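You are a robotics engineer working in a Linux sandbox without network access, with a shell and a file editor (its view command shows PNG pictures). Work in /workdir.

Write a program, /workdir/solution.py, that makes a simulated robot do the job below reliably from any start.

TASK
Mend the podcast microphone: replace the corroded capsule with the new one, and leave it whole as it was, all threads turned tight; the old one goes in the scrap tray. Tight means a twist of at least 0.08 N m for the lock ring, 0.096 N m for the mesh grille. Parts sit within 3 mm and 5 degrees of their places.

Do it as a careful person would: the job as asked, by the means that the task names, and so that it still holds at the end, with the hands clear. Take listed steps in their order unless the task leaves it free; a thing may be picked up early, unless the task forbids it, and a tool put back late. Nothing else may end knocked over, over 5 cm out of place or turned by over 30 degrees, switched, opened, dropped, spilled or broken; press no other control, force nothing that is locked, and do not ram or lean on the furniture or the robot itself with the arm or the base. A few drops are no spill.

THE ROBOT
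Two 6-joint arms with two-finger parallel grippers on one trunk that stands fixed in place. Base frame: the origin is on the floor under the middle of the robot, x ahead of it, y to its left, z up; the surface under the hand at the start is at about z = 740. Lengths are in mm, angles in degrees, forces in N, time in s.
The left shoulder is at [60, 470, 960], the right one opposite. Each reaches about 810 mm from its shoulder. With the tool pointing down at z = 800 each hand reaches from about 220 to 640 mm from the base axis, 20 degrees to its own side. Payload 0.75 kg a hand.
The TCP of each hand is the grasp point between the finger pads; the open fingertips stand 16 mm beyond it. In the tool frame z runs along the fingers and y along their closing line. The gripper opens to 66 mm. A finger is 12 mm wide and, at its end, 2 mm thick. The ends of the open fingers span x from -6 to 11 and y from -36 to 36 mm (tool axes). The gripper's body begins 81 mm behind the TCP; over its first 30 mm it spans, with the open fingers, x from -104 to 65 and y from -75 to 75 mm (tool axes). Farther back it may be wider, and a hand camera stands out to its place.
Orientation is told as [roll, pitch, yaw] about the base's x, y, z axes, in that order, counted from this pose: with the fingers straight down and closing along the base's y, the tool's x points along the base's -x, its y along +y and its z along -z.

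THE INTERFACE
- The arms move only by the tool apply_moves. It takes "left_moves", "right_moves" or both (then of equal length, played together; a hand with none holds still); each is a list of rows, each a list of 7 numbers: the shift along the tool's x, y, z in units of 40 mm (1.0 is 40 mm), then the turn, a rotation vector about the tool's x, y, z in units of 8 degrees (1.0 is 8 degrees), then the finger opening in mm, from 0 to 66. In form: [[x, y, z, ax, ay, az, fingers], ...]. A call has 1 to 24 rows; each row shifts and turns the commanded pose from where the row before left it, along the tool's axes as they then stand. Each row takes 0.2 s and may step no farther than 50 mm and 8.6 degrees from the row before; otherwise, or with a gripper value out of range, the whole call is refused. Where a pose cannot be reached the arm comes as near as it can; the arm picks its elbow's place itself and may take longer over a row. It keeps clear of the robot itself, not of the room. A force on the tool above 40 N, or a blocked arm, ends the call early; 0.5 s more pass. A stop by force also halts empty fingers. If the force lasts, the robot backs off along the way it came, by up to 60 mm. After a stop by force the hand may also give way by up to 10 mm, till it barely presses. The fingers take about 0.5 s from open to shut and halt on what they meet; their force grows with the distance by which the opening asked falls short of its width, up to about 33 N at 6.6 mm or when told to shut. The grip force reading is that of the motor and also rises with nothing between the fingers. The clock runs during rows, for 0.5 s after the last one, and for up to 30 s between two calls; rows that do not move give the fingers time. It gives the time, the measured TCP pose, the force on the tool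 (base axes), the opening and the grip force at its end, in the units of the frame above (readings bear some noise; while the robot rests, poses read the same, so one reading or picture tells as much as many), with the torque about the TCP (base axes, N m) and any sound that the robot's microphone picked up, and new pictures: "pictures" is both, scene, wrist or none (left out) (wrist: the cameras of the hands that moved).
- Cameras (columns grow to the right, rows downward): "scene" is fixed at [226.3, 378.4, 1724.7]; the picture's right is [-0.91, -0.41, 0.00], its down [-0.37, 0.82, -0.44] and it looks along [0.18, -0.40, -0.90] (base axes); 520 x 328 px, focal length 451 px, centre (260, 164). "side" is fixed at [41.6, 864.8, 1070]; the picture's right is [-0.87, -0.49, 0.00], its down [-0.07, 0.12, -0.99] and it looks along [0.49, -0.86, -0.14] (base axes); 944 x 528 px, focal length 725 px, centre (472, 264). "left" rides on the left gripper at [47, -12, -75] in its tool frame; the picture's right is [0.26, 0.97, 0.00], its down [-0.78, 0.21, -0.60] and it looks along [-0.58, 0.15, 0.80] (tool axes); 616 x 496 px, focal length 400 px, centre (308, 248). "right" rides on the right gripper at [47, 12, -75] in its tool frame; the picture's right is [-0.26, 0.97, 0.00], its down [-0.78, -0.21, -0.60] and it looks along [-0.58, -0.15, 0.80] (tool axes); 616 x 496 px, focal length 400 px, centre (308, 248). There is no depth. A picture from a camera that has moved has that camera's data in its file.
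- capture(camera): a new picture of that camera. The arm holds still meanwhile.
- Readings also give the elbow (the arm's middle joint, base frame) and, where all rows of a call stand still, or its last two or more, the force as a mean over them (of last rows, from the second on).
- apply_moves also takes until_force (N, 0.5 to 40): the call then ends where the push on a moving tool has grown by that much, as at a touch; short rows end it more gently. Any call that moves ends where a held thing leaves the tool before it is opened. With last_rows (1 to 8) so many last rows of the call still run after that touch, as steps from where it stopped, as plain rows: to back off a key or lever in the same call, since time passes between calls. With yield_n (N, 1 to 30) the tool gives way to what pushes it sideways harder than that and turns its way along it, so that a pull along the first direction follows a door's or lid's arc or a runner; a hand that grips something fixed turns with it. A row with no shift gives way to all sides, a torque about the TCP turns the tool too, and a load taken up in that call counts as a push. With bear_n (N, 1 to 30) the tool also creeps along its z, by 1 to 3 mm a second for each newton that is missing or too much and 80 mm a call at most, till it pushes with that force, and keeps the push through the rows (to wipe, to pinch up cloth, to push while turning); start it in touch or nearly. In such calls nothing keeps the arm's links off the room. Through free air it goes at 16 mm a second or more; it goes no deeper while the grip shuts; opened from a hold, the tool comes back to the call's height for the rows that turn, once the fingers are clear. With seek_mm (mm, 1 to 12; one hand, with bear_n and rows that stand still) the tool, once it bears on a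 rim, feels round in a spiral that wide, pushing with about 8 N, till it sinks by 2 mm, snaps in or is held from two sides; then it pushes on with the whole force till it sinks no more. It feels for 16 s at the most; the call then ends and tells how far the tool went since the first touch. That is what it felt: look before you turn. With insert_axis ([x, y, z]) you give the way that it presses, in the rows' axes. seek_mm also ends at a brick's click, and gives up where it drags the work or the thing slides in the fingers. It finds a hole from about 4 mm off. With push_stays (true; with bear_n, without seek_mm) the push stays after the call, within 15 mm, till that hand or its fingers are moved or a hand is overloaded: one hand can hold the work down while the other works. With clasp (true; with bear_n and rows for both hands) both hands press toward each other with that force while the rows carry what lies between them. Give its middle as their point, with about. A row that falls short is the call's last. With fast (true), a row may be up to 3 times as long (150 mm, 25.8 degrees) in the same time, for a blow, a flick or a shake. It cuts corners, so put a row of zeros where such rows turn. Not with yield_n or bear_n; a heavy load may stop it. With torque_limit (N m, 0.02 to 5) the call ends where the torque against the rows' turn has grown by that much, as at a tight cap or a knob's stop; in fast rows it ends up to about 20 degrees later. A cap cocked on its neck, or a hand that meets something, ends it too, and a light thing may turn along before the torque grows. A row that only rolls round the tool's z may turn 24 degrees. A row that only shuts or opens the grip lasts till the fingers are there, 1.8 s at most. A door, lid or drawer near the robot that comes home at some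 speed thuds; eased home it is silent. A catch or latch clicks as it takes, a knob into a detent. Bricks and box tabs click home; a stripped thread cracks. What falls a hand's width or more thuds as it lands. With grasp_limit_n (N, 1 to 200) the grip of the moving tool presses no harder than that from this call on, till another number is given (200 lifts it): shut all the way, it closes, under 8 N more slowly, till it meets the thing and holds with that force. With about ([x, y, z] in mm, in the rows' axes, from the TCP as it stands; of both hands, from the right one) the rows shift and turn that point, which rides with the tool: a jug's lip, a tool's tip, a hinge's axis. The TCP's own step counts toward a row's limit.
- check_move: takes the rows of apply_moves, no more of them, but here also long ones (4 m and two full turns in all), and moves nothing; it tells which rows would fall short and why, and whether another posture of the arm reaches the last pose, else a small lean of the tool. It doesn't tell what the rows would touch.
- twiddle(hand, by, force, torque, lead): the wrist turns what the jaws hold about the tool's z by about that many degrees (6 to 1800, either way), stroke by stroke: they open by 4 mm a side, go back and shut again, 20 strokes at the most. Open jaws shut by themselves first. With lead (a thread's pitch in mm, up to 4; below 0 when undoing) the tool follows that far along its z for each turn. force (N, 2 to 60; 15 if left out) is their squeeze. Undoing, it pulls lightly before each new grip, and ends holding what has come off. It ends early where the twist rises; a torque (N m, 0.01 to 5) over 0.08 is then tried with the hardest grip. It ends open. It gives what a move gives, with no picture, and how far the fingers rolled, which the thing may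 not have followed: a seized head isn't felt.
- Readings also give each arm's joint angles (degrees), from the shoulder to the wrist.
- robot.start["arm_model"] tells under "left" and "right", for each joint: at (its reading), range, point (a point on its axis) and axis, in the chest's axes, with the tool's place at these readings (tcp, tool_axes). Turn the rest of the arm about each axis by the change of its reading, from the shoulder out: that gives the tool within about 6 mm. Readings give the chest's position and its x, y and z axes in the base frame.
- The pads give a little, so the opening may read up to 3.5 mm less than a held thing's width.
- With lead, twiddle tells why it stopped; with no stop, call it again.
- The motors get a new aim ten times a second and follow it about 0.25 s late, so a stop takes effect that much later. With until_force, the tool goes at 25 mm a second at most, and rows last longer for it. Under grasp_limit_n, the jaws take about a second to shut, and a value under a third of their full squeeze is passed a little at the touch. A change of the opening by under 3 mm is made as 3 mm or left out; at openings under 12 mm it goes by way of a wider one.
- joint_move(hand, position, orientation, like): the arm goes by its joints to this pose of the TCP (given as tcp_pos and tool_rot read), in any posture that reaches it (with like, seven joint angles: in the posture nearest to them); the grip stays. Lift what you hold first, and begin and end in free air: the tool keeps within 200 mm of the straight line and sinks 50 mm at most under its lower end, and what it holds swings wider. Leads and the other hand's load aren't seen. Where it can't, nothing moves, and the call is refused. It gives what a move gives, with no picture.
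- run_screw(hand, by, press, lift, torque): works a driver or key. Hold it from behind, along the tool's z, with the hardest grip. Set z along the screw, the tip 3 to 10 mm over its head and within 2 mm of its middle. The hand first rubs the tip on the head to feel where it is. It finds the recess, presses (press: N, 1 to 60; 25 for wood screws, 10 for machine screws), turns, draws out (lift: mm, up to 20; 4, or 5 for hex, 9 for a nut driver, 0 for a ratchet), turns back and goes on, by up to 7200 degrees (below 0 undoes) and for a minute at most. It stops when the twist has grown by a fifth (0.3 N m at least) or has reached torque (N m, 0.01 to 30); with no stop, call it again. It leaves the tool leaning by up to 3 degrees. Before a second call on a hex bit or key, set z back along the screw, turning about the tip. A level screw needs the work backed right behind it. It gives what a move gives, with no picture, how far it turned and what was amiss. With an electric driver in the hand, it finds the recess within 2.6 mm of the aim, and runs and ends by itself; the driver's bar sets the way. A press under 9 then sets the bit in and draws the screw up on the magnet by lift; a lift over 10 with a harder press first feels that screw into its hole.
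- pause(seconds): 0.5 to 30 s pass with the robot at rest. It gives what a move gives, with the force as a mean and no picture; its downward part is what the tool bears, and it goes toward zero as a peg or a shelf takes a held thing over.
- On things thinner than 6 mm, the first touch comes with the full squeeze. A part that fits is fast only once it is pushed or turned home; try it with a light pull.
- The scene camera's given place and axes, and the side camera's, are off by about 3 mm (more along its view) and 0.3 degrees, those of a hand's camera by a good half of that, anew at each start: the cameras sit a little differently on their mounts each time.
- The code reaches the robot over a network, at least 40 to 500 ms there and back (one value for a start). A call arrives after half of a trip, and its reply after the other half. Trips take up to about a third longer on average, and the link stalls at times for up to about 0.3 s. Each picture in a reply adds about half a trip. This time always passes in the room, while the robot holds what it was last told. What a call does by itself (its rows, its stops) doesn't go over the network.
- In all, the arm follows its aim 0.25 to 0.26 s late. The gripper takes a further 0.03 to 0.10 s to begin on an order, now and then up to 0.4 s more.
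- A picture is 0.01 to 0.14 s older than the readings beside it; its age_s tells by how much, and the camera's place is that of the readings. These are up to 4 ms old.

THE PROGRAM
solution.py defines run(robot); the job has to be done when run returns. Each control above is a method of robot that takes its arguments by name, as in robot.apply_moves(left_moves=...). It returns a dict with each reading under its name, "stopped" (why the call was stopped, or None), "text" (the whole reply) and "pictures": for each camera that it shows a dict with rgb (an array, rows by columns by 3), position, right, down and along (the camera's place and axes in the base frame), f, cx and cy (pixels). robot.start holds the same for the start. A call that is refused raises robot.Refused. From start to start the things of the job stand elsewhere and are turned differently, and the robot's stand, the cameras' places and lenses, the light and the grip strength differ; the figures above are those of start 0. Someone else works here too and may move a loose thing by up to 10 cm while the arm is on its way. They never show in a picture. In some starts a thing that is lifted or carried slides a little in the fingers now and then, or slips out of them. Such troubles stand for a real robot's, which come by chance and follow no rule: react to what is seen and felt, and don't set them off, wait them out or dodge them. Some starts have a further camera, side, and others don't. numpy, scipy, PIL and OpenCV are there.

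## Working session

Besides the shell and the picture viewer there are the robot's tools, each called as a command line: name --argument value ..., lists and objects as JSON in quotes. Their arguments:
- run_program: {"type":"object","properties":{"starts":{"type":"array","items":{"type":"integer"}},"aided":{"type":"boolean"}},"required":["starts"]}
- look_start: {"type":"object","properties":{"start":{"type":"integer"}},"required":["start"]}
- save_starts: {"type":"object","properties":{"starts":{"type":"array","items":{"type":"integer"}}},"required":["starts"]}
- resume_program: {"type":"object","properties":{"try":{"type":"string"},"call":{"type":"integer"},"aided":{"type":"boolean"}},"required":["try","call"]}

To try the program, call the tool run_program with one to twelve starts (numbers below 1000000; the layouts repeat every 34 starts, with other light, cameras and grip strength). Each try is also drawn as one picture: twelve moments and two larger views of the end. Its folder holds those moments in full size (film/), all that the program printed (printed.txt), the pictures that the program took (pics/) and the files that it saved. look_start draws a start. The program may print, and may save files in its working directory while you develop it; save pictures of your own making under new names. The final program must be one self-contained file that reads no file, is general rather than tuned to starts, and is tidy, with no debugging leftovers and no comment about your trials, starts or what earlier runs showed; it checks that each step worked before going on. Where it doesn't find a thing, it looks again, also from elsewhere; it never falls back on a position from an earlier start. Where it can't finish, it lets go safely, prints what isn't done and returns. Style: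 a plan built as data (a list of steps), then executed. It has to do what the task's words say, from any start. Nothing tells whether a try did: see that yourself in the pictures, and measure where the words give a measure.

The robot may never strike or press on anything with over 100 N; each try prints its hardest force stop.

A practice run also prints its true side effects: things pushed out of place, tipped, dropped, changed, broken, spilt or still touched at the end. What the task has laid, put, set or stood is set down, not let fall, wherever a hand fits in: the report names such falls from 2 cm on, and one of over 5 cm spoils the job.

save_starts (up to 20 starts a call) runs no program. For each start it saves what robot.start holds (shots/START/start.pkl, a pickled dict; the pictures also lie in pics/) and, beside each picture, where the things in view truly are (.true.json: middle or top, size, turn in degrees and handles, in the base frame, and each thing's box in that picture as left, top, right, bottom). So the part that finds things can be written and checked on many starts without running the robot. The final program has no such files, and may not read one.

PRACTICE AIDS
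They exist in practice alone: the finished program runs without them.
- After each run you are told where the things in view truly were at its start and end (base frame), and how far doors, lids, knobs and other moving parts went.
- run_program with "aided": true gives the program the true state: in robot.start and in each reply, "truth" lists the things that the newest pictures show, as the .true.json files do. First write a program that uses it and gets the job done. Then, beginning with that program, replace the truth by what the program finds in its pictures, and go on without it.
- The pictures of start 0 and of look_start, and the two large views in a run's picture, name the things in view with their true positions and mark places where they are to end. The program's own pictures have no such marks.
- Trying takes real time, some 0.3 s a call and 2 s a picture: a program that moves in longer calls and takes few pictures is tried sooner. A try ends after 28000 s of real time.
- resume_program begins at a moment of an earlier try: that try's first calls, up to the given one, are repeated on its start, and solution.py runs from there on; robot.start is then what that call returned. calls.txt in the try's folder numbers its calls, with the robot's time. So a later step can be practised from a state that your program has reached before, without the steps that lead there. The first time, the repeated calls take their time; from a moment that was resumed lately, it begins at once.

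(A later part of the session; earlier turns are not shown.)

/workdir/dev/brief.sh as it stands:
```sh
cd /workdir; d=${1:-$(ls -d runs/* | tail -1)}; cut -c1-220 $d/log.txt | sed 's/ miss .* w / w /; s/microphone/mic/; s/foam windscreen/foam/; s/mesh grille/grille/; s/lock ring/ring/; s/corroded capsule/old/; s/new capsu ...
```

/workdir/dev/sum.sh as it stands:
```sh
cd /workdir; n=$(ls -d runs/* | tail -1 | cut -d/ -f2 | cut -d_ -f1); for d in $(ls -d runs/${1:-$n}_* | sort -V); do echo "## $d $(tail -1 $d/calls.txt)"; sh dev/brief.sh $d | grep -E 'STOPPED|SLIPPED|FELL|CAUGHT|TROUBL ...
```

run_program --starts '[82,83,84,85,86,87,88,89,90,91,92,48]' --aided true

```text
start 82: the program ran to its end; ended at 865 s after 539 calls; force stops 0; side effects: none; picture: runs/053_start82/film.png
truly, at the start (base frame, mm): podcast microphone middle [453.0, 207.0, 796.0], turned -91.0 degrees; new capsule middle [343.0, 126.0, 755.0], turned 4.0 degrees; foam windscreen middle [453.0, 207.0, 876.0], turned -91.0 degrees; mesh grille middle [453.0, 207.0, 864.0], turned -91.0 degrees; scrap tray top [552.0, 30.0, 744.0], turned -90.0 degrees; capsule holder middle [412.0, 60.0, 746.0], turned 90.0 degrees; black keycap middle [412.0, 556.0, 745.0], turned -84.0 degrees; orange keycap middle [472.0, 556.0, 745.0], turned -99.0 degrees; scrap tray middle [552.0, 30.0, 753.0], turned -90.0 degrees; purple keycap middle [412.0, 608.0, 745.0], turned -92.0 degrees; blue keycap middle [472.0, 608.0, 745.0], turned -84.0 degrees; jog wheel middle [592.0, 550.0, 748.0], turned 90.0 degrees
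truly, at the end (base frame, mm): podcast microphone middle [452.0, 207.0, 796.0], turned -92.0 degrees; new capsule middle [452.0, 207.0, 859.0], turned 20.0 degrees; foam windscreen middle [453.0, 208.0, 876.0], turned -89.0 degrees; mesh grille middle [452.0, 207.0, 864.0], turned 76.0 degrees; corroded capsule middle [560.0, 26.0, 759.0], turned -99.0 degrees; scrap tray top [552.0, 30.0, 744.0], turned -90.0 degrees; purple keycap middle [412.0, 608.0, 745.0], turned -92.0 degrees; black keycap middle [412.0, 556.0, 745.0], turned -84.0 degrees; red keycap middle [412.0, 660.0, 745.0], turned -94.0 degrees; blue keycap middle [472.0, 608.0, 745.0], turned -84.0 degrees; orange keycap middle [472.0, 556.0, 745.0], turned -99.0 degrees; white keycap middle [472.0, 660.0, 745.0], turned -99.0 degrees; green keycap middle [532.0, 608.0, 745.0], turned -90.0 degrees; yellow keycap middle [532.0, 660.0, 745.0], turned -92.0 degrees; red plug middle [458.0, -365.0, 745.0], turned 90.0 degrees; jog wheel middle [592.0, 550.0, 748.0], turned 90.0 degrees
The microphone is mended.

start 83: the program ran to its end; ended at 971 s after 596 calls; force stops 0; side effects: none; picture: runs/053_start83/film.png
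truly, at the start (base frame, mm): podcast microphone middle [352.0, 32.0, 796.0], turned -142.0 degrees; new capsule middle [394.0, -80.0, 755.0], turned 22.0 degrees; foam windscreen middle [352.0, 32.0, 876.0], turned -142.0 degrees; mesh grille middle [352.0, 32.0, 864.0], turned -142.0 degrees; scrap tray top [529.0, -51.0, 744.0], turned 46.0 degrees; capsule holder middle [362.0, -140.0, 746.0], turned 90.0 degrees; black keycap middle [362.0, 356.0, 745.0], turned -84.0 degrees; orange keycap middle [422.0, 356.0, 745.0], turned -99.0 degrees; purple keycap middle [362.0, 408.0, 745.0], turned -92.0 degrees; blue keycap middle [422.0, 408.0, 745.0], turned -84.0 degrees; jog wheel middle [542.0, 350.0, 748.0], turned 90.0 degrees; scrap tray middle [529.0, -51.0, 753.0], turned 46.0 degrees; red keycap middle [362.0, 460.0, 745.0], turned -94.0 degrees; white keycap middle [422.0, 460.0, 745.0], turned -99.0 degrees; yellow keycap middle [482.0, 460.0, 745.0], turned -92.0 degrees; leaflet middle [755.0, 64.0, 873.0], turned -93.0 degrees
truly, at the end (base frame, mm): podcast microphone middle [351.0, 32.0, 796.0], turned -143.0 degrees; new capsule middle [351.0, 32.0, 859.0], turned -2.0 degrees; foam windscreen middle [351.0, 32.0, 876.0], turned -139.0 degrees; mesh grille middle [351.0, 32.0, 864.0], turned 33.0 degrees; corroded capsule middle [535.0, -53.0, 759.0], turned 160.0 degrees; scrap tray top [531.0, -49.0, 744.0], turned 46.0 degrees; red plug middle [408.0, -565.0, 745.0], turned 90.0 degrees; red plug middle [408.0, -525.0, 745.0], turned 90.0 degrees; red keycap middle [362.0, 460.0, 745.0], turned -94.0 degrees; keypad case middle [462.0, 610.0, 757.0], turned -90.0 degrees; white keycap middle [422.0, 460.0, 745.0], turned -99.0 degrees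; purple keycap middle [362.0, 408.0, 745.0], turned -92.0 degrees; blue keycap middle [422.0, 408.0, 745.0], turned -84.0 degrees; yellow keycap middle [482.0, 460.0, 745.0], turned -92.0 degrees; red patch lead middle [524.0, -545.0, 742.0]; black keycap middle [362.0, 356.0, 745.0], turned -84.0 degrees
The microphone is mended.

start 84: the program ran to its end; ended at 843 s after 575 calls; force stops 0; side effects: none; picture: runs/053_start84/film.png
truly, at the start (base frame, mm): podcast microphone middle [477.0, 94.0, 796.0], turned -130.0 degrees; new capsule middle [362.0, 72.0, 755.0], turned 24.0 degrees; foam windscreen middle [477.0, 94.0, 876.0], turned -130.0 degrees; mesh grille middle [477.0, 94.0, 864.0], turned -130.0 degrees; scrap tray top [502.0, -70.0, 744.0], turned -90.0 degrees; capsule holder middle [362.0, -40.0, 746.0], turned 90.0 degrees; scrap tray middle [502.0, -70.0, 753.0], turned -90.0 degrees
truly, at the end (base frame, mm): podcast microphone middle [464.0, 110.0, 796.0], turned -129.0 degrees; new capsule middle [463.0, 111.0, 859.0], turned 61.0 degrees; foam windscreen middle [464.0, 111.0, 876.0], turned 172.0 degrees; mesh grille middle [464.0, 110.0, 864.0], turned 69.0 degrees; corroded capsule middle [508.0, -69.0, 759.0], turned -175.0 degrees; scrap tray top [502.0, -70.0, 744.0], turned -90.0 degrees; red keycap middle [362.0, 560.0, 745.0], turned -94.0 degrees; purple keycap middle [362.0, 508.0, 745.0], turned -92.0 degrees; white keycap middle [422.0, 560.0, 745.0], turned -99.0 degrees; black keycap middle [362.0, 456.0, 745.0], turned -84.0 degrees; blue keycap middle [422.0, 508.0, 745.0], turned -84.0 degrees; red plug middle [408.0, -465.0, 745.0], turned 90.0 degrees; orange keycap middle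 [422.0, 456.0, 745.0], turned -99.0 degrees; yellow keycap middle [482.0, 560.0, 745.0], turned -92.0 degrees; keypad case middle [462.0, 710.0, 757.0], turned -90.0 degrees; red plug middle [408.0, -425.0, 745.0], turned 90.0 degrees
The microphone is mended.

start 85: the program ran to its end; ended at 873 s after 590 calls; force stops 0; side effects: none; picture: runs/053_start85/film.png
truly, at the start (base frame, mm): podcast microphone middle [504.0, 89.0, 796.0], turned -107.0 degrees; new capsule middle [346.0, 68.0, 755.0], turned 27.0 degrees; foam windscreen middle [504.0, 89.0, 876.0], turned -107.0 degrees; mesh grille middle [504.0, 89.0, 864.0], turned -107.0 degrees; scrap tray top [486.0, -65.0, 744.0], turned 0.0 degrees; capsule holder middle [362.0, -90.0, 746.0], turned 90.0 degrees; scrap tray middle [486.0, -65.0, 753.0], turned 0.0 degrees; black keycap middle [362.0, 406.0, 745.0], turned -84.0 degrees; orange keycap middle [422.0, 406.0, 745.0], turned -99.0 degrees
truly, at the end (base frame, mm): podcast microphone middle [496.0, 100.0, 796.0], turned -112.0 degrees; new capsule middle [496.0, 100.0, 859.0], turned 35.0 degrees; foam windscreen middle [497.0, 100.0, 876.0], turned -104.0 degrees; mesh grille middle [496.0, 100.0, 864.0], turned 66.0 degrees; corroded capsule middle [490.0, -71.0, 759.0], turned -98.0 degrees; scrap tray top [486.0, -65.0, 744.0], turned 0.0 degrees; red keycap middle [362.0, 510.0, 745.0], turned -94.0 degrees; red plug middle [408.0, -515.0, 745.0], turned 90.0 degrees; purple keycap middle [362.0, 458.0, 745.0], turned -92.0 degrees; white keycap middle [422.0, 510.0, 745.0], turned -99.0 degrees; red plug middle [408.0, -475.0, 745.0], turned 90.0 degrees; keypad case middle [462.0, 660.0,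 757.0], turned -90.0 degrees; blue keycap middle [422.0, 458.0, 745.0], turned -84.0 degrees; black keycap middle [362.0, 406.0, 745.0], turned -84.0 degrees; yellow keycap middle [482.0, 510.0, 745.0], turned -92.0 degrees; orange keycap middle [422.0, 406.0, 745.0], turned -99.0 degrees
The microphone is mended.

start 86: the program ran to its end; ended at 916 s after 612 calls; force stops 0; side effects: none; picture: runs/053_start86/film.png
truly, at the start (base frame, mm): podcast microphone middle [394.0, 92.0, 796.0], turned -121.0 degrees; new capsule middle [280.0, -195.0, 755.0], turned 55.0 degrees; foam windscreen middle [394.0, 92.0, 876.0], turned -121.0 degrees; mesh grille middle [394.0, 92.0, 864.0], turned -121.0 degrees; scrap tray top [514.0, -85.0, 744.0], turned -48.0 degrees; black keycap middle [362.0, 356.0, 745.0], turned -84.0 degrees; orange keycap middle [422.0, 356.0, 745.0], turned -99.0 degrees; capsule holder middle [362.0, -140.0, 746.0], turned 90.0 degrees; purple keycap middle [362.0, 408.0, 745.0], turned -92.0 degrees; blue keycap middle [422.0, 408.0, 745.0], turned -84.0 degrees; jog wheel middle [542.0, 350.0, 748.0], turned 90.0 degrees; green keycap middle [482.0, 408.0, 745.0], turned -90.0 degrees; scrap tray middle [514.0, -85.0, 753.0], turned -48.0 degrees; red keycap middle [362.0, 460.0, 745.0], turned -94.0 degrees; white keycap middle [422.0, 460.0, 745.0], turned -99.0 degrees; yellow keycap middle [482.0, 460.0, 745.0], turned -92.0 degrees
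truly, at the end (base frame, mm): podcast microphone middle [396.0, 91.0, 796.0], turned -122.0 degrees; new capsule middle [396.0, 90.0, 859.0], turned 83.0 degrees; foam windscreen middle [395.0, 91.0, 876.0], turned -120.0 degrees; mesh grille middle [396.0, 91.0, 864.0], turned 60.0 degrees; corroded capsule middle [515.0, -90.0, 759.0], turned -163.0 degrees; scrap tray top [514.0, -85.0, 744.0], turned -48.0 degrees; red plug middle [408.0, -565.0, 745.0], turned 90.0 degrees; red plug middle [408.0, -525.0, 745.0], turned 90.0 degrees; red keycap middle [362.0, 460.0, 745.0], turned -94.0 degrees; keypad case middle [462.0, 610.0, 757.0], turned -90.0 degrees; white keycap middle [422.0, 460.0, 745.0], turned -99.0 degrees; purple keycap middle [362.0, 408.0, 745.0], turned -92.0 degrees; blue keycap middle [422.0, 408.0, 745.0], turned -84.0 degrees; yellow keycap middle [482.0, 460.0, 745.0], turned -92.0 degrees; black keycap middle [362.0, 356.0, 745.0], turned -84.0 degrees; red patch lead middle [524.0, -545.0, 742.0]
The microphone is mended.

start 87: the program ran to its end; ended at 892 s after 604 calls; force stops 0; side effects: none; picture: runs/053_start87/film.png
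truly, at the start (base frame, mm): podcast microphone middle [519.0, 141.0, 796.0], turned -140.0 degrees; new capsule middle [397.0, 31.0, 755.0], turned -179.0 degrees; foam windscreen middle [519.0, 141.0, 876.0], turned -140.0 degrees; mesh grille middle [519.0, 141.0, 864.0], turned -140.0 degrees; scrap tray top [497.0, -62.0, 744.0], turned -91.0 degrees; black keycap middle [412.0, 406.0, 745.0], turned -84.0 degrees; orange keycap middle [472.0, 406.0, 745.0], turned -99.0 degrees; capsule holder middle [412.0, -90.0, 746.0], turned 90.0 degrees; purple keycap middle [412.0, 458.0, 745.0], turned -92.0 degrees; blue keycap middle [472.0, 458.0, 745.0], turned -84.0 degrees; red keycap middle [412.0, 510.0, 745.0], turned -94.0 degrees; green keycap middle [532.0, 458.0, 745.0], turned -90.0 degrees; jog wheel middle [592.0, 400.0, 748.0], turned 90.0 degrees; scrap tray middle [497.0, -62.0, 753.0], turned -91.0 degrees; white keycap middle [472.0, 510.0, 745.0], turned -99.0 degrees; yellow keycap middle [532.0, 510.0, 745.0], turned -92.0 degrees
truly, at the end (base frame, mm): podcast microphone middle [504.0, 152.0, 796.0], turned -141.0 degrees; new capsule middle [504.0, 152.0, 859.0], turned -163.0 degrees; foam windscreen middle [504.0, 152.0, 876.0], turned -128.0 degrees; mesh grille middle [504.0, 152.0, 864.0], turned 43.0 degrees; corroded capsule middle [502.0, -68.0, 759.0], turned -140.0 degrees; scrap tray top [497.0, -62.0, 744.0], turned -91.0 degrees; red keycap middle [412.0, 510.0, 745.0], turned -94.0 degrees; purple keycap middle [412.0, 458.0, 745.0], turned -92.0 degrees; red plug middle [458.0, -515.0, 745.0], turned 90.0 degrees; white keycap middle [472.0, 510.0, 745.0], turned -99.0 degrees; red plug middle [458.0, -475.0, 745.0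], turned 90.0 degrees; black keycap middle [412.0, 406.0, 745.0], turned -84.0 degrees; blue keycap middle [472.0, 458.0, 745.0], turned -84.0 degrees; keypad case middle [512.0, 660.0, 757.0], turned -90.0 degrees; yellow keycap middle [532.0, 510.0, 745.0], turned -92.0 degrees; orange keycap middle [472.0, 406.0, 745.0], turned -99.0 degrees
The microphone is mended.

start 88: the program ran to its end; ended at 1341 s after 644 calls; force stops 0; side effects: none; picture: runs/053_start88/film.png
truly, at the start (base frame, mm): podcast microphone middle [353.0, 63.0, 796.0], turned -104.0 degrees; new capsule middle [321.0, -61.0, 755.0], turned -46.0 degrees; foam windscreen middle [353.0, 63.0, 876.0], turned -104.0 degrees; mesh grille middle [353.0, 63.0, 864.0], turned -104.0 degrees; scrap tray top [542.0, 43.0, 744.0], turned -32.0 degrees; capsule holder middle [412.0, -90.0, 746.0], turned 90.0 degrees; scrap tray middle [542.0, 43.0, 753.0], turned -32.0 degrees; black keycap middle [412.0, 406.0, 745.0], turned -84.0 degrees; orange keycap middle [472.0, 406.0, 745.0], turned -99.0 degrees; purple keycap middle [412.0, 458.0, 745.0], turned -92.0 degrees; blue keycap middle [472.0, 458.0, 745.0], turned -84.0 degrees
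truly, at the end (base frame, mm): podcast microphone middle [353.0, 63.0, 796.0], turned -105.0 degrees; new capsule middle [353.0, 63.0, 859.0], turned -41.0 degrees; foam windscreen middle [354.0, 63.0, 876.0], turned -105.0 degrees; mesh grille middle [353.0, 63.0, 864.0], turned 10.0 degrees; corroded capsule middle [548.0, 43.0, 759.0], turned -94.0 degrees; scrap tray top [543.0, 42.0, 744.0], turned -32.0 degrees; red keycap middle [412.0, 510.0, 745.0], turned -94.0 degrees; purple keycap middle [412.0, 458.0, 745.0], turned -92.0 degrees; red plug middle [458.0, -515.0, 745.0], turned 90.0 degrees; white keycap middle [472.0, 510.0, 745.0], turned -99.0 degrees; red plug middle [458.0, -475.0, 745.0], turned 90.0 degrees; black keycap middle [412.0, 406.0, 745.0], turned -84.0 degrees; blue keycap middle [472.0, 458.0, 745.0], turned -84.0 degrees; keypad case middle [512.0, 660.0, 757.0], turned -90.0 degrees; yellow keycap middle [532.0, 510.0, 745.0], turned -92.0 degrees; orange keycap middle [472.0, 406.0, 745.0], turned -99.0 degrees
Trying again, because the mesh grille has slipped from the fingers.
The microphone is mended.

start 89: the program ran to its end; ended at 1221 s after 674 calls; force stops 0; side effects: none; picture: runs/053_start89/film.png
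truly, at the start (base frame, mm): podcast microphone middle [483.0, 104.0, 796.0], turned -33.0 degrees; new capsule middle [382.0, -184.0, 755.0], turned -69.0 degrees; foam windscreen middle [483.0, 104.0, 876.0], turned -33.0 degrees; mesh grille middle [483.0, 104.0, 864.0], turned -33.0 degrees; scrap tray top [556.0, -63.0, 744.0], turned 146.0 degrees; capsule holder middle [412.0, -90.0, 746.0], turned 90.0 degrees; scrap tray middle [556.0, -63.0, 753.0], turned 146.0 degrees; black keycap middle [412.0, 406.0, 745.0], turned -84.0 degrees; orange keycap middle [472.0, 406.0, 745.0], turned -99.0 degrees; purple keycap middle [412.0, 458.0, 745.0], turned -92.0 degrees
truly, at the end (base frame, mm): podcast microphone middle [468.0, 114.0, 796.0], turned -36.0 degrees; new capsule middle [468.0, 114.0, 859.0], turned 15.0 degrees; foam windscreen middle [468.0, 114.0, 876.0], turned -29.0 degrees; mesh grille middle [468.0, 114.0, 864.0], turned 140.0 degrees; corroded capsule middle [562.0, -67.0, 759.0], turned -57.0 degrees; scrap tray top [556.0, -63.0, 744.0], turned 146.0 degrees; red keycap middle [412.0, 510.0, 745.0], turned -94.0 degrees; purple keycap middle [412.0, 458.0, 745.0], turned -92.0 degrees; red plug middle [458.0, -515.0, 745.0], turned 90.0 degrees; white keycap middle [472.0, 510.0, 745.0], turned -99.0 degrees; red plug middle [458.0, -475.0, 745.0], turned 90.0 degrees; black keycap middle [412.0, 406.0, 745.0], turned -84.0 degrees; blue keycap middle [472.0, 458.0, 745.0], turned -84.0 degrees; keypad case middle [512.0, 660.0, 757.0], turned -90.0 degrees; yellow keycap middle [532.0, 510.0, 745.0], turned -92.0 degrees; orange keycap middle [472.0, 406.0, 745.0], turned -99.0 degrees
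The microphone is mended.

start 90: the program ran to its end; ended at 915 s after 613 calls; force stops 0; side effects: none; picture: runs/053_start90/film.png
truly, at the start (base frame, mm): podcast microphone middle [375.0, 72.0, 796.0], turned -56.0 degrees; new capsule middle [497.0, 65.0, 755.0], turned 149.0 degrees; foam windscreen middle [375.0, 72.0, 876.0], turned -56.0 degrees; mesh grille middle [375.0, 72.0, 864.0], turned -56.0 degrees; scrap tray top [502.0, -120.0, 744.0], turned -90.0 degrees; capsule holder middle [362.0, -90.0, 746.0], turned 90.0 degrees; black keycap middle [362.0, 406.0, 745.0], turned -84.0 degrees; scrap tray middle [502.0, -120.0, 753.0], turned -90.0 degrees; orange keycap middle [422.0, 406.0, 745.0], turned -99.0 degrees; purple keycap middle [362.0, 458.0, 745.0], turned -92.0 degrees; blue keycap middle [422.0, 458.0, 745.0], turned -84.0 degrees; jog wheel middle [542.0, 400.0, 748.0], turned 90.0 degrees; green keycap middle [482.0, 458.0, 745.0], turned -90.0 degrees
truly, at the end (base frame, mm): podcast microphone middle [375.0, 72.0, 796.0], turned -58.0 degrees; new capsule middle [375.0, 72.0, 859.0], turned 138.0 degrees; foam windscreen middle [376.0, 71.0, 876.0], turned -59.0 degrees; mesh grille middle [375.0, 72.0, 864.0], turned 104.0 degrees; corroded capsule middle [510.0, -121.0, 759.0], turned -103.0 degrees; scrap tray top [502.0, -120.0, 744.0], turned -90.0 degrees; red keycap middle [362.0, 510.0, 745.0], turned -94.0 degrees; purple keycap middle [362.0, 458.0, 745.0], turned -92.0 degrees; white keycap middle [422.0, 510.0, 745.0], turned -99.0 degrees; red plug middle [408.0, -515.0, 745.0], turned 90.0 degrees; red plug middle [408.0, -475.0, 745.0], turned 90.0 degrees; keypad case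 middle [462.0, 660.0, 757.0], turned -90.0 degrees; blue keycap middle [422.0, 458.0, 745.0], turned -84.0 degrees; black keycap middle [362.0, 406.0, 745.0], turned -84.0 degrees; yellow keycap middle [482.0, 510.0, 745.0], turned -92.0 degrees; orange keycap middle [422.0, 406.0, 745.0], turned -99.0 degrees
The microphone is mended.

start 91: the program ran to its end; ended at 944 s after 584 calls; force stops 0; side effects: none; picture: runs/053_start91/film.png
truly, at the start (base frame, mm): podcast microphone middle [389.0, 91.0, 796.0], turned -124.0 degrees; new capsule middle [405.0, -126.0, 755.0], turned -72.0 degrees; foam windscreen middle [389.0, 91.0, 876.0], turned -124.0 degrees; mesh grille middle [389.0, 91.0, 864.0], turned -124.0 degrees; scrap tray top [502.0, -70.0, 744.0], turned -90.0 degrees; capsule holder middle [362.0, -40.0, 746.0], turned 90.0 degrees; scrap tray middle [502.0, -70.0, 753.0], turned -90.0 degrees; red plug middle [408.0, -425.0, 745.0], turned 90.0 degrees; black keycap middle [362.0, 456.0, 745.0], turned -84.0 degrees; orange keycap middle [422.0, 456.0, 745.0], turned -99.0 degrees; red plug middle [408.0, -465.0, 745.0], turned 90.0 degrees
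truly, at the end (base frame, mm): podcast microphone middle [388.0, 91.0, 796.0], turned -126.0 degrees; new capsule middle [388.0, 91.0, 859.0], turned -34.0 degrees; foam windscreen middle [389.0, 91.0, 876.0], turned -125.0 degrees; mesh grille middle [388.0, 91.0, 864.0], turned 56.0 degrees; corroded capsule middle [507.0, -77.0, 759.0], turned -165.0 degrees; scrap tray top [502.0, -70.0, 744.0], turned -90.0 degrees; red keycap middle [362.0, 560.0, 745.0], turned -94.0 degrees; purple keycap middle [362.0, 508.0, 745.0], turned -92.0 degrees; white keycap middle [422.0, 560.0, 745.0], turned -99.0 degrees; black keycap middle [362.0, 456.0, 745.0], turned -84.0 degrees; blue keycap middle [422.0, 508.0, 745.0], turned -84.0 degrees; red plug middle [408.0, -465.0, 745.0], turned 90.0 degrees; orange keycap middle [422.0, 456.0, 745.0], turned -99.0 degrees; yellow keycap middle [482.0, 560.0, 745.0], turned -92.0 degrees; green keycap middle [482.0, 508.0, 745.0], turned -90.0 degrees; red plug middle [408.0, -425.0, 745.0], turned 90.0 degrees
The microphone is mended.

start 92: the program ran to its end; ended at 937 s after 567 calls; force stops 0; side effects: none; picture: runs/053_start92/film.png
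truly, at the start (base frame, mm): podcast microphone middle [287.0, 60.0, 796.0], turned -63.0 degrees; new capsule middle [357.0, -155.0, 755.0], turned 151.0 degrees; foam windscreen middle [287.0, 60.0, 876.0], turned -63.0 degrees; mesh grille middle [287.0, 60.0, 864.0], turned -63.0 degrees; scrap tray top [441.0, 12.0, 744.0], turned -83.0 degrees; capsule holder middle [262.0, -90.0, 746.0], turned 90.0 degrees; scrap tray middle [441.0, 12.0, 753.0], turned -83.0 degrees; leaflet middle [609.0, 95.0, 873.0], turned -93.0 degrees; orange keycap middle [322.0, 406.0, 745.0], turned -99.0 degrees; black keycap middle [262.0, 406.0, 745.0], turned -84.0 degrees; jog wheel middle [442.0, 400.0, 748.0], turned 90.0 degrees; blue keycap middle [322.0, 458.0, 745.0], turned -84.0 degrees; purple keycap middle [262.0, 458.0, 745.0], turned -92.0 degrees; green keycap middle [382.0, 458.0, 745.0], turned -90.0 degrees
truly, at the end (base frame, mm): podcast microphone middle [288.0, 60.0, 796.0], turned -64.0 degrees; new capsule middle [288.0, 60.0, 859.0], turned 160.0 degrees; foam windscreen middle [288.0, 60.0, 876.0], turned -62.0 degrees; mesh grille middle [288.0, 60.0, 864.0], turned 114.0 degrees; corroded capsule middle [444.0, 7.0, 759.0], turned -52.0 degrees; scrap tray top [442.0, 11.0, 744.0], turned -83.0 degrees; red plug middle [308.0, -515.0, 745.0], turned 90.0 degrees; red keycap middle [262.0, 510.0, 745.0], turned -94.0 degrees; keypad case middle [362.0, 660.0, 757.0], turned -90.0 degrees; white keycap middle [322.0, 510.0, 745.0], turned -99.0 degrees; red plug middle [308.0, -475.0, 745.0], turned 90.0 degrees; yellow keycap middle [382.0, 510.0, 745.0], turned -92.0 degrees; purple keycap middle [262.0, 458.0, 745.0], turned -92.0 degrees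; blue keycap middle [322.0, 458.0, 745.0], turned -84.0 degrees; green keycap middle [382.0, 458.0, 745.0], turned -90.0 degrees; red patch lead middle [424.0, -495.0, 742.0]
The microphone is mended.

start 48: the program ran to its end; ended at 827 s after 537 calls; force stops 0; side effects: none; picture: runs/053_start48/film.png
truly, at the start (base frame, mm): podcast microphone middle [453.0, 207.0, 796.0], turned -91.0 degrees; new capsule middle [343.0, 126.0, 755.0], turned 4.0 degrees; foam windscreen middle [453.0, 207.0, 876.0], turned -91.0 degrees; mesh grille middle [453.0, 207.0, 864.0], turned -91.0 degrees; scrap tray top [552.0, 30.0, 744.0], turned -90.0 degrees; capsule holder middle [412.0, 60.0, 746.0], turned 90.0 degrees; scrap tray middle [552.0, 30.0, 753.0], turned -90.0 degrees; black keycap middle [412.0, 556.0, 745.0], turned -84.0 degrees; orange keycap middle [472.0, 556.0, 745.0], turned -99.0 degrees; purple keycap middle [412.0, 608.0, 745.0], turned -92.0 degrees
truly, at the end (base frame, mm): podcast microphone middle [452.0, 207.0, 796.0], turned -91.0 degrees; new capsule middle [452.0, 207.0, 859.0], turned 20.0 degrees; foam windscreen middle [453.0, 207.0, 876.0], turned -90.0 degrees; mesh grille middle [452.0, 207.0, 864.0], turned 75.0 degrees; corroded capsule middle [557.0, 27.0, 759.0], turned -98.0 degrees; scrap tray top [552.0, 30.0, 744.0], turned -90.0 degrees; purple keycap middle [412.0, 608.0, 745.0], turned -92.0 degrees; black keycap middle [412.0, 556.0, 745.0], turned -84.0 degrees; red keycap middle [412.0, 660.0, 745.0], turned -94.0 degrees; blue keycap middle [472.0, 608.0, 745.0], turned -84.0 degrees; orange keycap middle [472.0, 556.0, 745.0], turned -99.0 degrees; white keycap middle [472.0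, 660.0, 745.0], turned -99.0 degrees; green keycap middle [532.0, 608.0, 745.0], turned -90.0 degrees; yellow keycap middle [532.0, 660.0, 745.0], turned -92.0 degrees; red plug middle [458.0, -365.0, 745.0], turned 90.0 degrees; jog wheel middle [592.0, 550.0, 748.0], turned 90.0 degrees
Trying again, because the mesh grille has slipped from the fingers.
The microphone is mended.
```

```bash
cd /workdir; sh dev/sum.sh 053 | cut -c1-220 | head -70
```

```text
## runs/053_start48 537 826.5 s apply_moves
ODD slid 0.9 deg 5.6 mm t59 at [439.6 350.3 774.0] w 53.5  T foam 439 352 798 y-73 t2
STOPPED t175 at [488.8 256.6 888.8] w 0.0 stopped in row 3 (left hand): the held thing left the tool 
RETRY the grille has slipped from the fingers
SLIPPED t176 at [488.7 256.6 888.8] w 0.0  T micro 453 207 796 y-91 t0 | grille 453 207 867 y91 t0
FELL None [0.0 0.0 1.0] T grille 453 207 867 y91 t0
way new left 0 cramp 0.10; rise -0.59; rise 3.08; stroke 0.18 left 0.00; rise 0.38; rise 1.30; stroke 0.26 left 0.00; ODD slid 0.5 deg 15.4 mm t785 at [441.0 348.2 762.3] w 49.5  T foam 442 350 776 y-74 t1
rise 0.04; 
## runs/053_start82 539 865.3 s apply_moves
way new left 0 cramp 0.25; rise 0.08; rise 3.13; stroke 0.27 left 0.00; rise 2.50; stroke 0.28 left 0.00; rise 0.00; 
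## runs/053_start83 596 970.9 s apply_moves
way old right 15 cramp 0.00; way new left 25 cramp 0.51; rise 0.28; CAUGHT ring; rise 2.79; stroke 0.30 left 0.00; rise 2.67; stroke 0.25 left 0.00; rise -0.06; 
## runs/053_start84 575 842.8 s apply_moves
way old right 10 cramp 0.00; way new left 0 cramp 0.25; rise 0.22; rise 3.23; stroke 0.23 left 0.00; rise 2.84; stroke 0.23 left 0.00; rise -0.03; 
## runs/053_start85 590 873.2 s apply_moves
way new left 0 cramp 0.10; ODD slid 0.4 deg 6.5 mm t427 at [347.5 65.7 764.8] w 18.9  T new 348 68 773 y25 t1
CAUGHT new; rise 0.36; rise 3.10; stroke 0.27 left 0.00; rise 2.87; stroke 0.26 left 0.00; rise -0.04; 
## runs/053_start86 612 915.6 s apply_moves
way old right 5 cramp 0.00; way new right 0 cramp 0.29; rise 0.00; rise 3.23; stroke 0.22 left 0.00; rise 2.81; stroke 0.25 left 0.00; rise -0.13; 
## runs/053_start87 604 892.1 s apply_moves
way old left 35 cramp 0.48; way new left 0 cramp 0.19; rise 0.11; CAUGHT ring; CAUGHT ring; CAUGHT ring; rise 3.08; stroke 0.24 left 0.00; rise 2.81; stroke 0.31 left 0.00; rise -0.04; 
## runs/053_start88 644 1340.6 s apply_moves
STOPPED t200 at [418.2 112.7 889.8] w 0.0 stopped in row 4 (left hand): the held thing left the tool 
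RETRY the grille has slipped from the fingers
SLIPPED t201 at [417.0 113.8 889.8] w 0.0  T micro 353 62 796 y-104 t0 | grille 363 70 877 y99 t26
FELL [414.1 31.0 739.8] [1.0 0.0 0.0] T grille 363 70 877 y99 t26
way grille left 10 cramp 0.83; rise -0.18; rise 3.02; stroke 0.20 left 0.00; rise 2.93; stroke 0.23 left 0.00; rise -0.03; 
## runs/053_start89 674 1220.8 s apply_moves
way old right 20 cramp 0.00; way new right 0 cramp 0.19; rise 0.12; rise 3.01; stroke 0.27 left 0.00; rise 2.89; stroke 0.28 left 0.00; CAUGHT foam; rise 0.00; 
## runs/053_start90 613 914.6 s apply_moves
way old right 0 cramp 0.00; rise 0.03; rise 2.85; stroke 0.23 left 0.00; rise 2.83; stroke 0.27 left 0.00; rise -0.01; 
## runs/053_start91 584 943.5 s apply_moves
way old right 5 cramp 0.00; way old right 10 cramp 0.00; way new left 35 cramp 0.13; rise -0.23; rise 2.84; stroke 0.21 left 0.00; rise 3.04; stroke 0.26 left 0.00; rise 0.02; 
## runs/053_start92 567 936.5 s apply_moves
way new right 0 cramp 0.40; rise -0.21; rise 3.17; stroke 0.19 left 0.00; rise 2.86; stroke 0.19 left 0.00; rise -0.06; 
```

```bash
cd /workdir && ls src dev && cat dev/build.sh && wc src/*.py && cat src/10_geometry.py src/20_arm.py
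```

```text
dev:
a1.py
a2.py
a3.py
a4.py
a5.py
a6.py
a7.py
a8.py
a9.py
b1.py
b2.py
b3.py
b4.py
b5.py
b6.py
brief.sh
build.sh
bundle.py
c1.py
c2.py
c3.py
c4.py
c5.py
c6.py
col.py
crop.py
crops.py
dbg.py
e1.py
e2.py
e3.py
e4.py
e5.py
e6.py
e7.py
ed.py
ex.py
f1.py
fake.py
final_044.py
fo.py
fv.py
last.sh
lg.sh
lib0.py
off.py
p1.py
p10.py
p11.py
p12.py
p2.py
p3.py
p4.py
p5.py
p6.py
p7.py
p8.py
p9.py
pb.py
plot.py
sheet.py
st.py
sum.sh
util.py
vis0.py
vv.py

src:
10_geometry.py
20_arm.py
30_vision.py
33_marks.py
35_shapes.py
40_hand.py
50_bench.py
60_job.py
cd /workdir
if [ "$1" = final ]; then cat src/*.py | grep -v '# DEV' > solution.py
elif [ -n "$1" ]; then cat src/*.py dev/dbg.py dev/$1.py > solution.py; else cat src/*.py dev/dbg.py > solution.py; fi
python3 -m py_compile solution.py; python3 -m pyflakes solution.py 2>/dev/null | grep -v 'imported but\|redefinition'
true
   64   179  1462 src/10_geometry.py
  232  1373 11457 src/20_arm.py
  235  1572 12673 src/30_vision.py
   80   403  3135 src/33_marks.py
  263  1541 12080 src/35_shapes.py
  145   856  7346 src/40_hand.py
  326  2218 18026 src/50_bench.py
  455  2370 21147 src/60_job.py
 1800 10512 87326 total
"""Mend the podcast microphone: take it apart, swap the capsule, put it together again.

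Lengths are in mm, angles in degrees, forces in N and torques in N m.
"""
import copy
import itertools

import cv2
import numpy as np
from scipy.spatial.transform import Rotation

UP = np.array([0.0, 0.0, 1.0])
TABLE_Z = 740.0
FINGERS_DOWN = np.diag([-1.0, 1.0, -1.0])


class Trouble(Exception):
    """A mishap after which a step can be taken up again."""


class Failure(Exception):
    """The job cannot be finished."""


def tries(count, failure):
    """Runs a loop that many times, and then gives up."""
    yield from range(count)
    raise Failure(failure)


# ---------------------------------------------------------------- geometry

def norm(v):
    return np.linalg.norm(v, axis=-1)


def unit(v):
    return v / np.maximum(norm(v), 1e-12)[..., None]


def flat(v):
    """The level part of a vector."""
    return np.asarray(v, float) * [1, 1, 0]


def turned(vector):
    """Rotation matrix of a rotation vector."""
    return cv2.Rodrigues(np.radians(np.asarray(vector, float)))[0]


def turn_of(matrix):
    """Rotation vector of a rotation matrix."""
    return np.degrees(Rotation.from_matrix(matrix).as_rotvec())


def angle(a, b):
    return np.degrees(np.arctan2(norm(np.cross(a, b)), a @ b))


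def swing(a, b):
    """The least rotation that takes direction a to direction b."""
    return turned(unit(np.cross(a, b) + [1e-9, 0, 0]) * angle(a, b))


# ---------------------------------------------------------------- arms

BARE_TIP = np.array([[0.0, 0, 0], [0, 0, -1]])
LEARNING = np.array([0.4, 0.25, 0.25, 0.4, 0.4, 0])


class Chain:
    """Kinematics of one arm, from the model that the robot gives at the start."""

    def __init__(self, start, name):
        model = start["arm_model"][name]
        self.used = [i for i, (low, high) in enumerate(model["range"]) if high > low]
        origin, axes = np.array(start["chest position"]), np.array(start["chest axes"])
        self.rest = np.array(model["at"])[self.used]
        self.points = origin + np.array(model["point"])[self.used] @ axes
        self.axes = unit(np.array(model["axis"])[self.used] @ axes)
        self.low, self.high = np.array(model["range"])[self.used].T + [[3], [-3]]
        self.low[[2, 4]] = 22.0, 14.0
        self.tcp = origin + np.array(model["tcp"]) @ axes
        self.tool = Rotation.from_matrix((np.array(model["tool_axes"]) @ axes).T).as_matrix()
        self.shoulder = self.points[1]

    def forward(self, q, point=(0, 0, 0)):
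        """Place of a point of the tool, the tool's axes and the Jacobian (per degree) at joint angles q."""
        rot, shift, axes, points = np.eye(3), np.zeros(3), [], []
        for axis, pivot, by in zip(self.axes, self.points, q - self.rest):
            axes.append(rot @ axis)
            points.append(rot @ pivot + shift)
            step = turned(axis * by)
            shift, rot = shift + rot @ (pivot - step @ pivot), rot @ step
        place, axes = rot @ (self.tcp + self.tool @ point) + shift, np.array(axes)
        return place, rot @ self.tool, np.r_[np.radians(np.cross(axes, place - points)).T, axes.T]

    def solve(self, q, place, wanted, tip=None):
        """Joint angles near q that give the TCP a place and the tool the wanted axes, or None.

        With a tip (a point and a direction in the tool's axes) that point gets the place and that
        direction becomes the wanted one, while the last joint stays as it is.
        """
        q = np.array(q, float)
        for _ in range(40):
            if tip is None:
                p, axes, jac = self.forward(q)
                miss = np.r_[place - p, turn_of(wanted @ axes.T)]
            else:
                p, axes, jac = self.forward(q, tip[0])
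                axis, jac = axes @ tip[1], jac[:, :5]
                jac[3:] -= np.outer(axis, axis @ jac[3:])
                miss = np.r_[place - p, unit(np.cross(axis, wanted)) * angle(axis, wanted)]
            if abs(miss).max() < 0.005:
                return q
            step = np.linalg.solve(jac.T @ jac + 1e-4 * np.eye(jac.shape[1]), jac.T @ miss)
            q[:len(step)] += step * min(1.0, 15 / abs(step).max())
            q[2] = max(q[2], 5.0)
        return None

    def posture(self, place, lean, spin, tip, near=None):
        """Elbow-up joint angles within the joints' ranges for a tip's place and direction, or None."""
        bearing = np.degrees(np.arctan2(*(place - self.shoulder)[1::-1])) * self.axes[0, 2]
        q = self.solve(np.r_[[bearing, 30, 80, 0, 60] if near is None else near[:5], spin], place, lean, tip)
        return q if q is not None and (q >= self.low).all() and (q <= self.high).all() else None


class Arm:
    """One arm with soft, sticky joints, steered joint by joint through rows of tool steps.

    A joint rests anywhere within a band around its order plus its sag. So it is moved by
    ordering it past its goal by half that band, and then eased to the band's middle,
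    where friction holds it.

    Moves steer the tip: the foot and the axis of the part that is held or about to be gripped,
    in the tool's true axes. skew turns the wrist as it is read into the wrist as it truly is.
    """

    def __init__(self, robot, name):
        self.robot, self.name = robot, name
        self.chain = Chain(robot.start, name)
        self.read(robot.start)
        self.goal = self.q.copy()
        self.order = self.q - self.slack(self.q)[0]
        self.lead = np.zeros(6)
        self.bias = np.zeros(6)
        self.opening = 66.0
        self.skew = np.eye(3)
        self.tip = BARE_TIP

    def read(self, reply):
        self.reply = reply
        self.p = np.array(reply[self.name + "_tcp_pos"])
        self.axes = Rotation.from_euler("xyz", reply[self.name + "_tool_rot"], degrees=True).as_matrix() @ FINGERS_DOWN
        self.width = reply[self.name + "_gripper_width"]
        self.twist = -float(np.array(reply[self.name + "_wrist_torque"]) @ self.axes[:, 2])
        coarse = np.array(reply[self.name + "_joint angles"])[self.chain.used]
        fine = self.chain.solve(coarse, self.p, self.axes)
        self.q = coarse if fine is None else fine

    def error(self, spin):
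        """The tool's true axes within its axes as read."""
        roll = turned(self.chain.tool.T @ self.chain.axes[5] * spin)
        return roll.T @ self.skew @ roll

    def tip_pose(self, q):
        point, axis = self.tip @ self.error(q[5]).T
        place, axes, jac = self.chain.forward(q, point)
        return place, axes @ axis, jac

    def posture(self, place, spin, lean=UP, near=None, tip=None):
        return self.chain.posture(place, lean, spin, (self.tip if tip is None else tip) @ self.error(spin).T, near)

    @property
    def at(self):
        return self.tip_pose(self.q)[0]

    def slack(self, q):
        """Each joint's sag and half the width of its friction band."""
        p, axes, _ = self.chain.forward(q)
        reach = norm(flat(p - 170 * axes[:, 2] - self.chain.shoulder))
        return (np.array([0, 0.003 * reach - 0.3, 0.55, 0, 0, 0]),
                np.array([0.2, 0.3 + 0.001 * reach, 0.58, 0.2, 0.22, 0.33]))

    def order_for(self, q, lead):
        sag, band = self.slack(q)
        return q - sag - self.bias + band * lead

    def send(self, orders, **options):
        """Plays joint orders as rows. Tells whether they ran to their end."""
        rows = []
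        for order in orders:
            only_rolls = abs(order - self.order)[:5].max() < 1e-6
            for count in itertools.count(2):
                poses = [self.chain.forward(q) for q in np.linspace(self.order, order, count)]
                steps = np.array([np.r_[axes.T @ (p_next - p) / 40, turn_of(axes.T @ axes_next) / 8]
                                  for (p, axes, _), (p_next, axes_next, _) in zip(poses, poses[1:])])
                steps[:, :5] *= not only_rolls
                if norm(steps[:, :3]).max() < 1.2 and norm(steps[:, 3:]).max() < (2.94 if only_rolls else 1.05):
                    break
            rows += [[*step, float(self.opening)] for step in (steps + 0.0).tolist()]
            self.order = np.array(order)
        for i in range(0, len(rows), 24):
            self.read(self.robot.apply_moves(**{self.name + "_moves": rows[i:i + 24]}, **options))
            if self.reply["stopped"] or "out of reach" in self.reply["text"]:
                show(self, "STOPPED")  # DEV
                self.order = self.q.copy()
                self.jump(self.q)
                return False
        return True

    def follow(self, path, ease=True, **options):
        """Moves through the given joint angles."""
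        orders = []
        for q in path:
            self.lead = np.clip(self.lead + (q - self.goal) / 0.06, -1, 1)
            self.goal = np.array(q)
            orders.append(self.order_for(q, self.lead))
        if ease:
            self.lead = np.zeros(6)
            orders += [orders[-1]] * 3 + [self.order_for(self.goal, self.lead)]
        return self.send(orders, **options)

    def line(self, start, place, spin, pace):
        """Joint angles, pace mm apart, that take the tip straight from the posture start to stand at a place."""
        p, lean, _ = self.tip_pose(start)
        count = int(max(norm(place - p) / pace, angle(lean, UP) / 5, abs(spin - start[5]) / 7)) + 1
        path, q = [start], None
        for t in np.linspace(0, 1, count + 1)[1:]:
            pose = p + (place - p) * t, start[5] + (spin - start[5]) * t, unit(lean + (UP - lean) * t)
            q = self.posture(*pose, path[-1])
            q = self.posture(*pose) if q is None else q
            path += [] if q is None else [q]
        if q is None:
            raise Trouble("the %s hand does not reach %s" % (self.name, np.round(place)))
        return path[1:]

    def move(self, *places, spin=None, pace=35.0, **options):
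        """Takes the tip through the places in straight lines."""
        path = [self.goal]
        for place in places:
            path += self.line(path[-1], np.asarray(place, float), self.goal[5] if spin is None else spin, pace)
        return self.follow(path[1:], **options)

    def settle(self, place, across=0.6, height=1.0):
        """Corrects the tip's pose till it reads right, with the wrist and shoulder alone if they can do it.

        It grows less exacting as it goes, and learns by how much each joint misses its goal.
        """
        for leeway in np.linspace(0.8, 2.4, 14).clip(1):
            p, lean, jac = self.tip_pose(self.q)
            miss = place - p
            _ = locals().get("_n", -1) + 1; _n = _  # DEV
            log("  settle", _, miss, "lean %.2f" % angle(lean, UP), "q-goal", 10 * (self.q - self.goal)[:5], "bias", 10 * self.bias[:5])  # DEV
            if max(norm(miss[:2]) / across, abs(miss[2]) / height, angle(lean, UP) / 0.8) < leeway:
                return
            self.goal = np.r_[self.q[:5], self.goal[5]]
            joints = [3, 4] + [1] * int(abs(miss[2]) > 0.8 * height)
            q = self.goal.copy()
            q[joints] += np.linalg.lstsq(jac[:len(joints), joints], miss[:len(joints)], rcond=None)[0]
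            if norm(miss) > 6 or angle(self.tip_pose(q)[1], UP) > 0.6 * leeway:
                q[:5] = self.line(self.q, place, self.q[5], 50)[-1][:5]
            log("  settle   by", 10 * (q - self.goal)[:5])  # DEV
            self.follow([q])
            self.bias += LEARNING * ((self.q - q).clip(-0.5, 0.5) - 0.15 * self.bias)

    def relax(self):
        """Stays where it is without pushing."""
        self.goal, self.lead = self.q.copy(), np.zeros(6)
        self.send([self.order_for(self.goal, self.lead)])

    def jump(self, q):
        """Goes to a posture by the joints, after which the order is known exactly."""
        self.goal, self.lead = np.array(q), np.zeros(6)
        order = self.order_for(self.goal, self.lead)
        p, axes, _ = self.chain.forward(order)
        rpy = Rotation.from_matrix(axes @ FINGERS_DOWN).as_euler("xyz", degrees=True)
        try:
            self.read(self.robot.joint_move(hand=self.name, position=p.tolist(), orientation=rpy.tolist(),
                                            like=np.insert(order, 2, 0).tolist()))
        except self.robot.Refused:
            return False
        self.order = self.q.copy() if self.reply["stopped"] else order
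        return not self.reply["stopped"]

    def roll(self, spin, rate=22.0, **options):
        """Turns the last joint alone, the others keeping their orders."""
        order = np.r_[self.order[:5], spin]
        self.goal = np.r_[self.goal[:5], spin]
        return self.send(np.linspace(self.order, order, int(abs(spin - self.order[5]) / rate) + 2)[1:], **options)

    def grip(self, opening, force=None):
        self.opening = opening
        return self.send([self.order] * 3, **({} if force is None else {"grasp_limit_n": force}))
```

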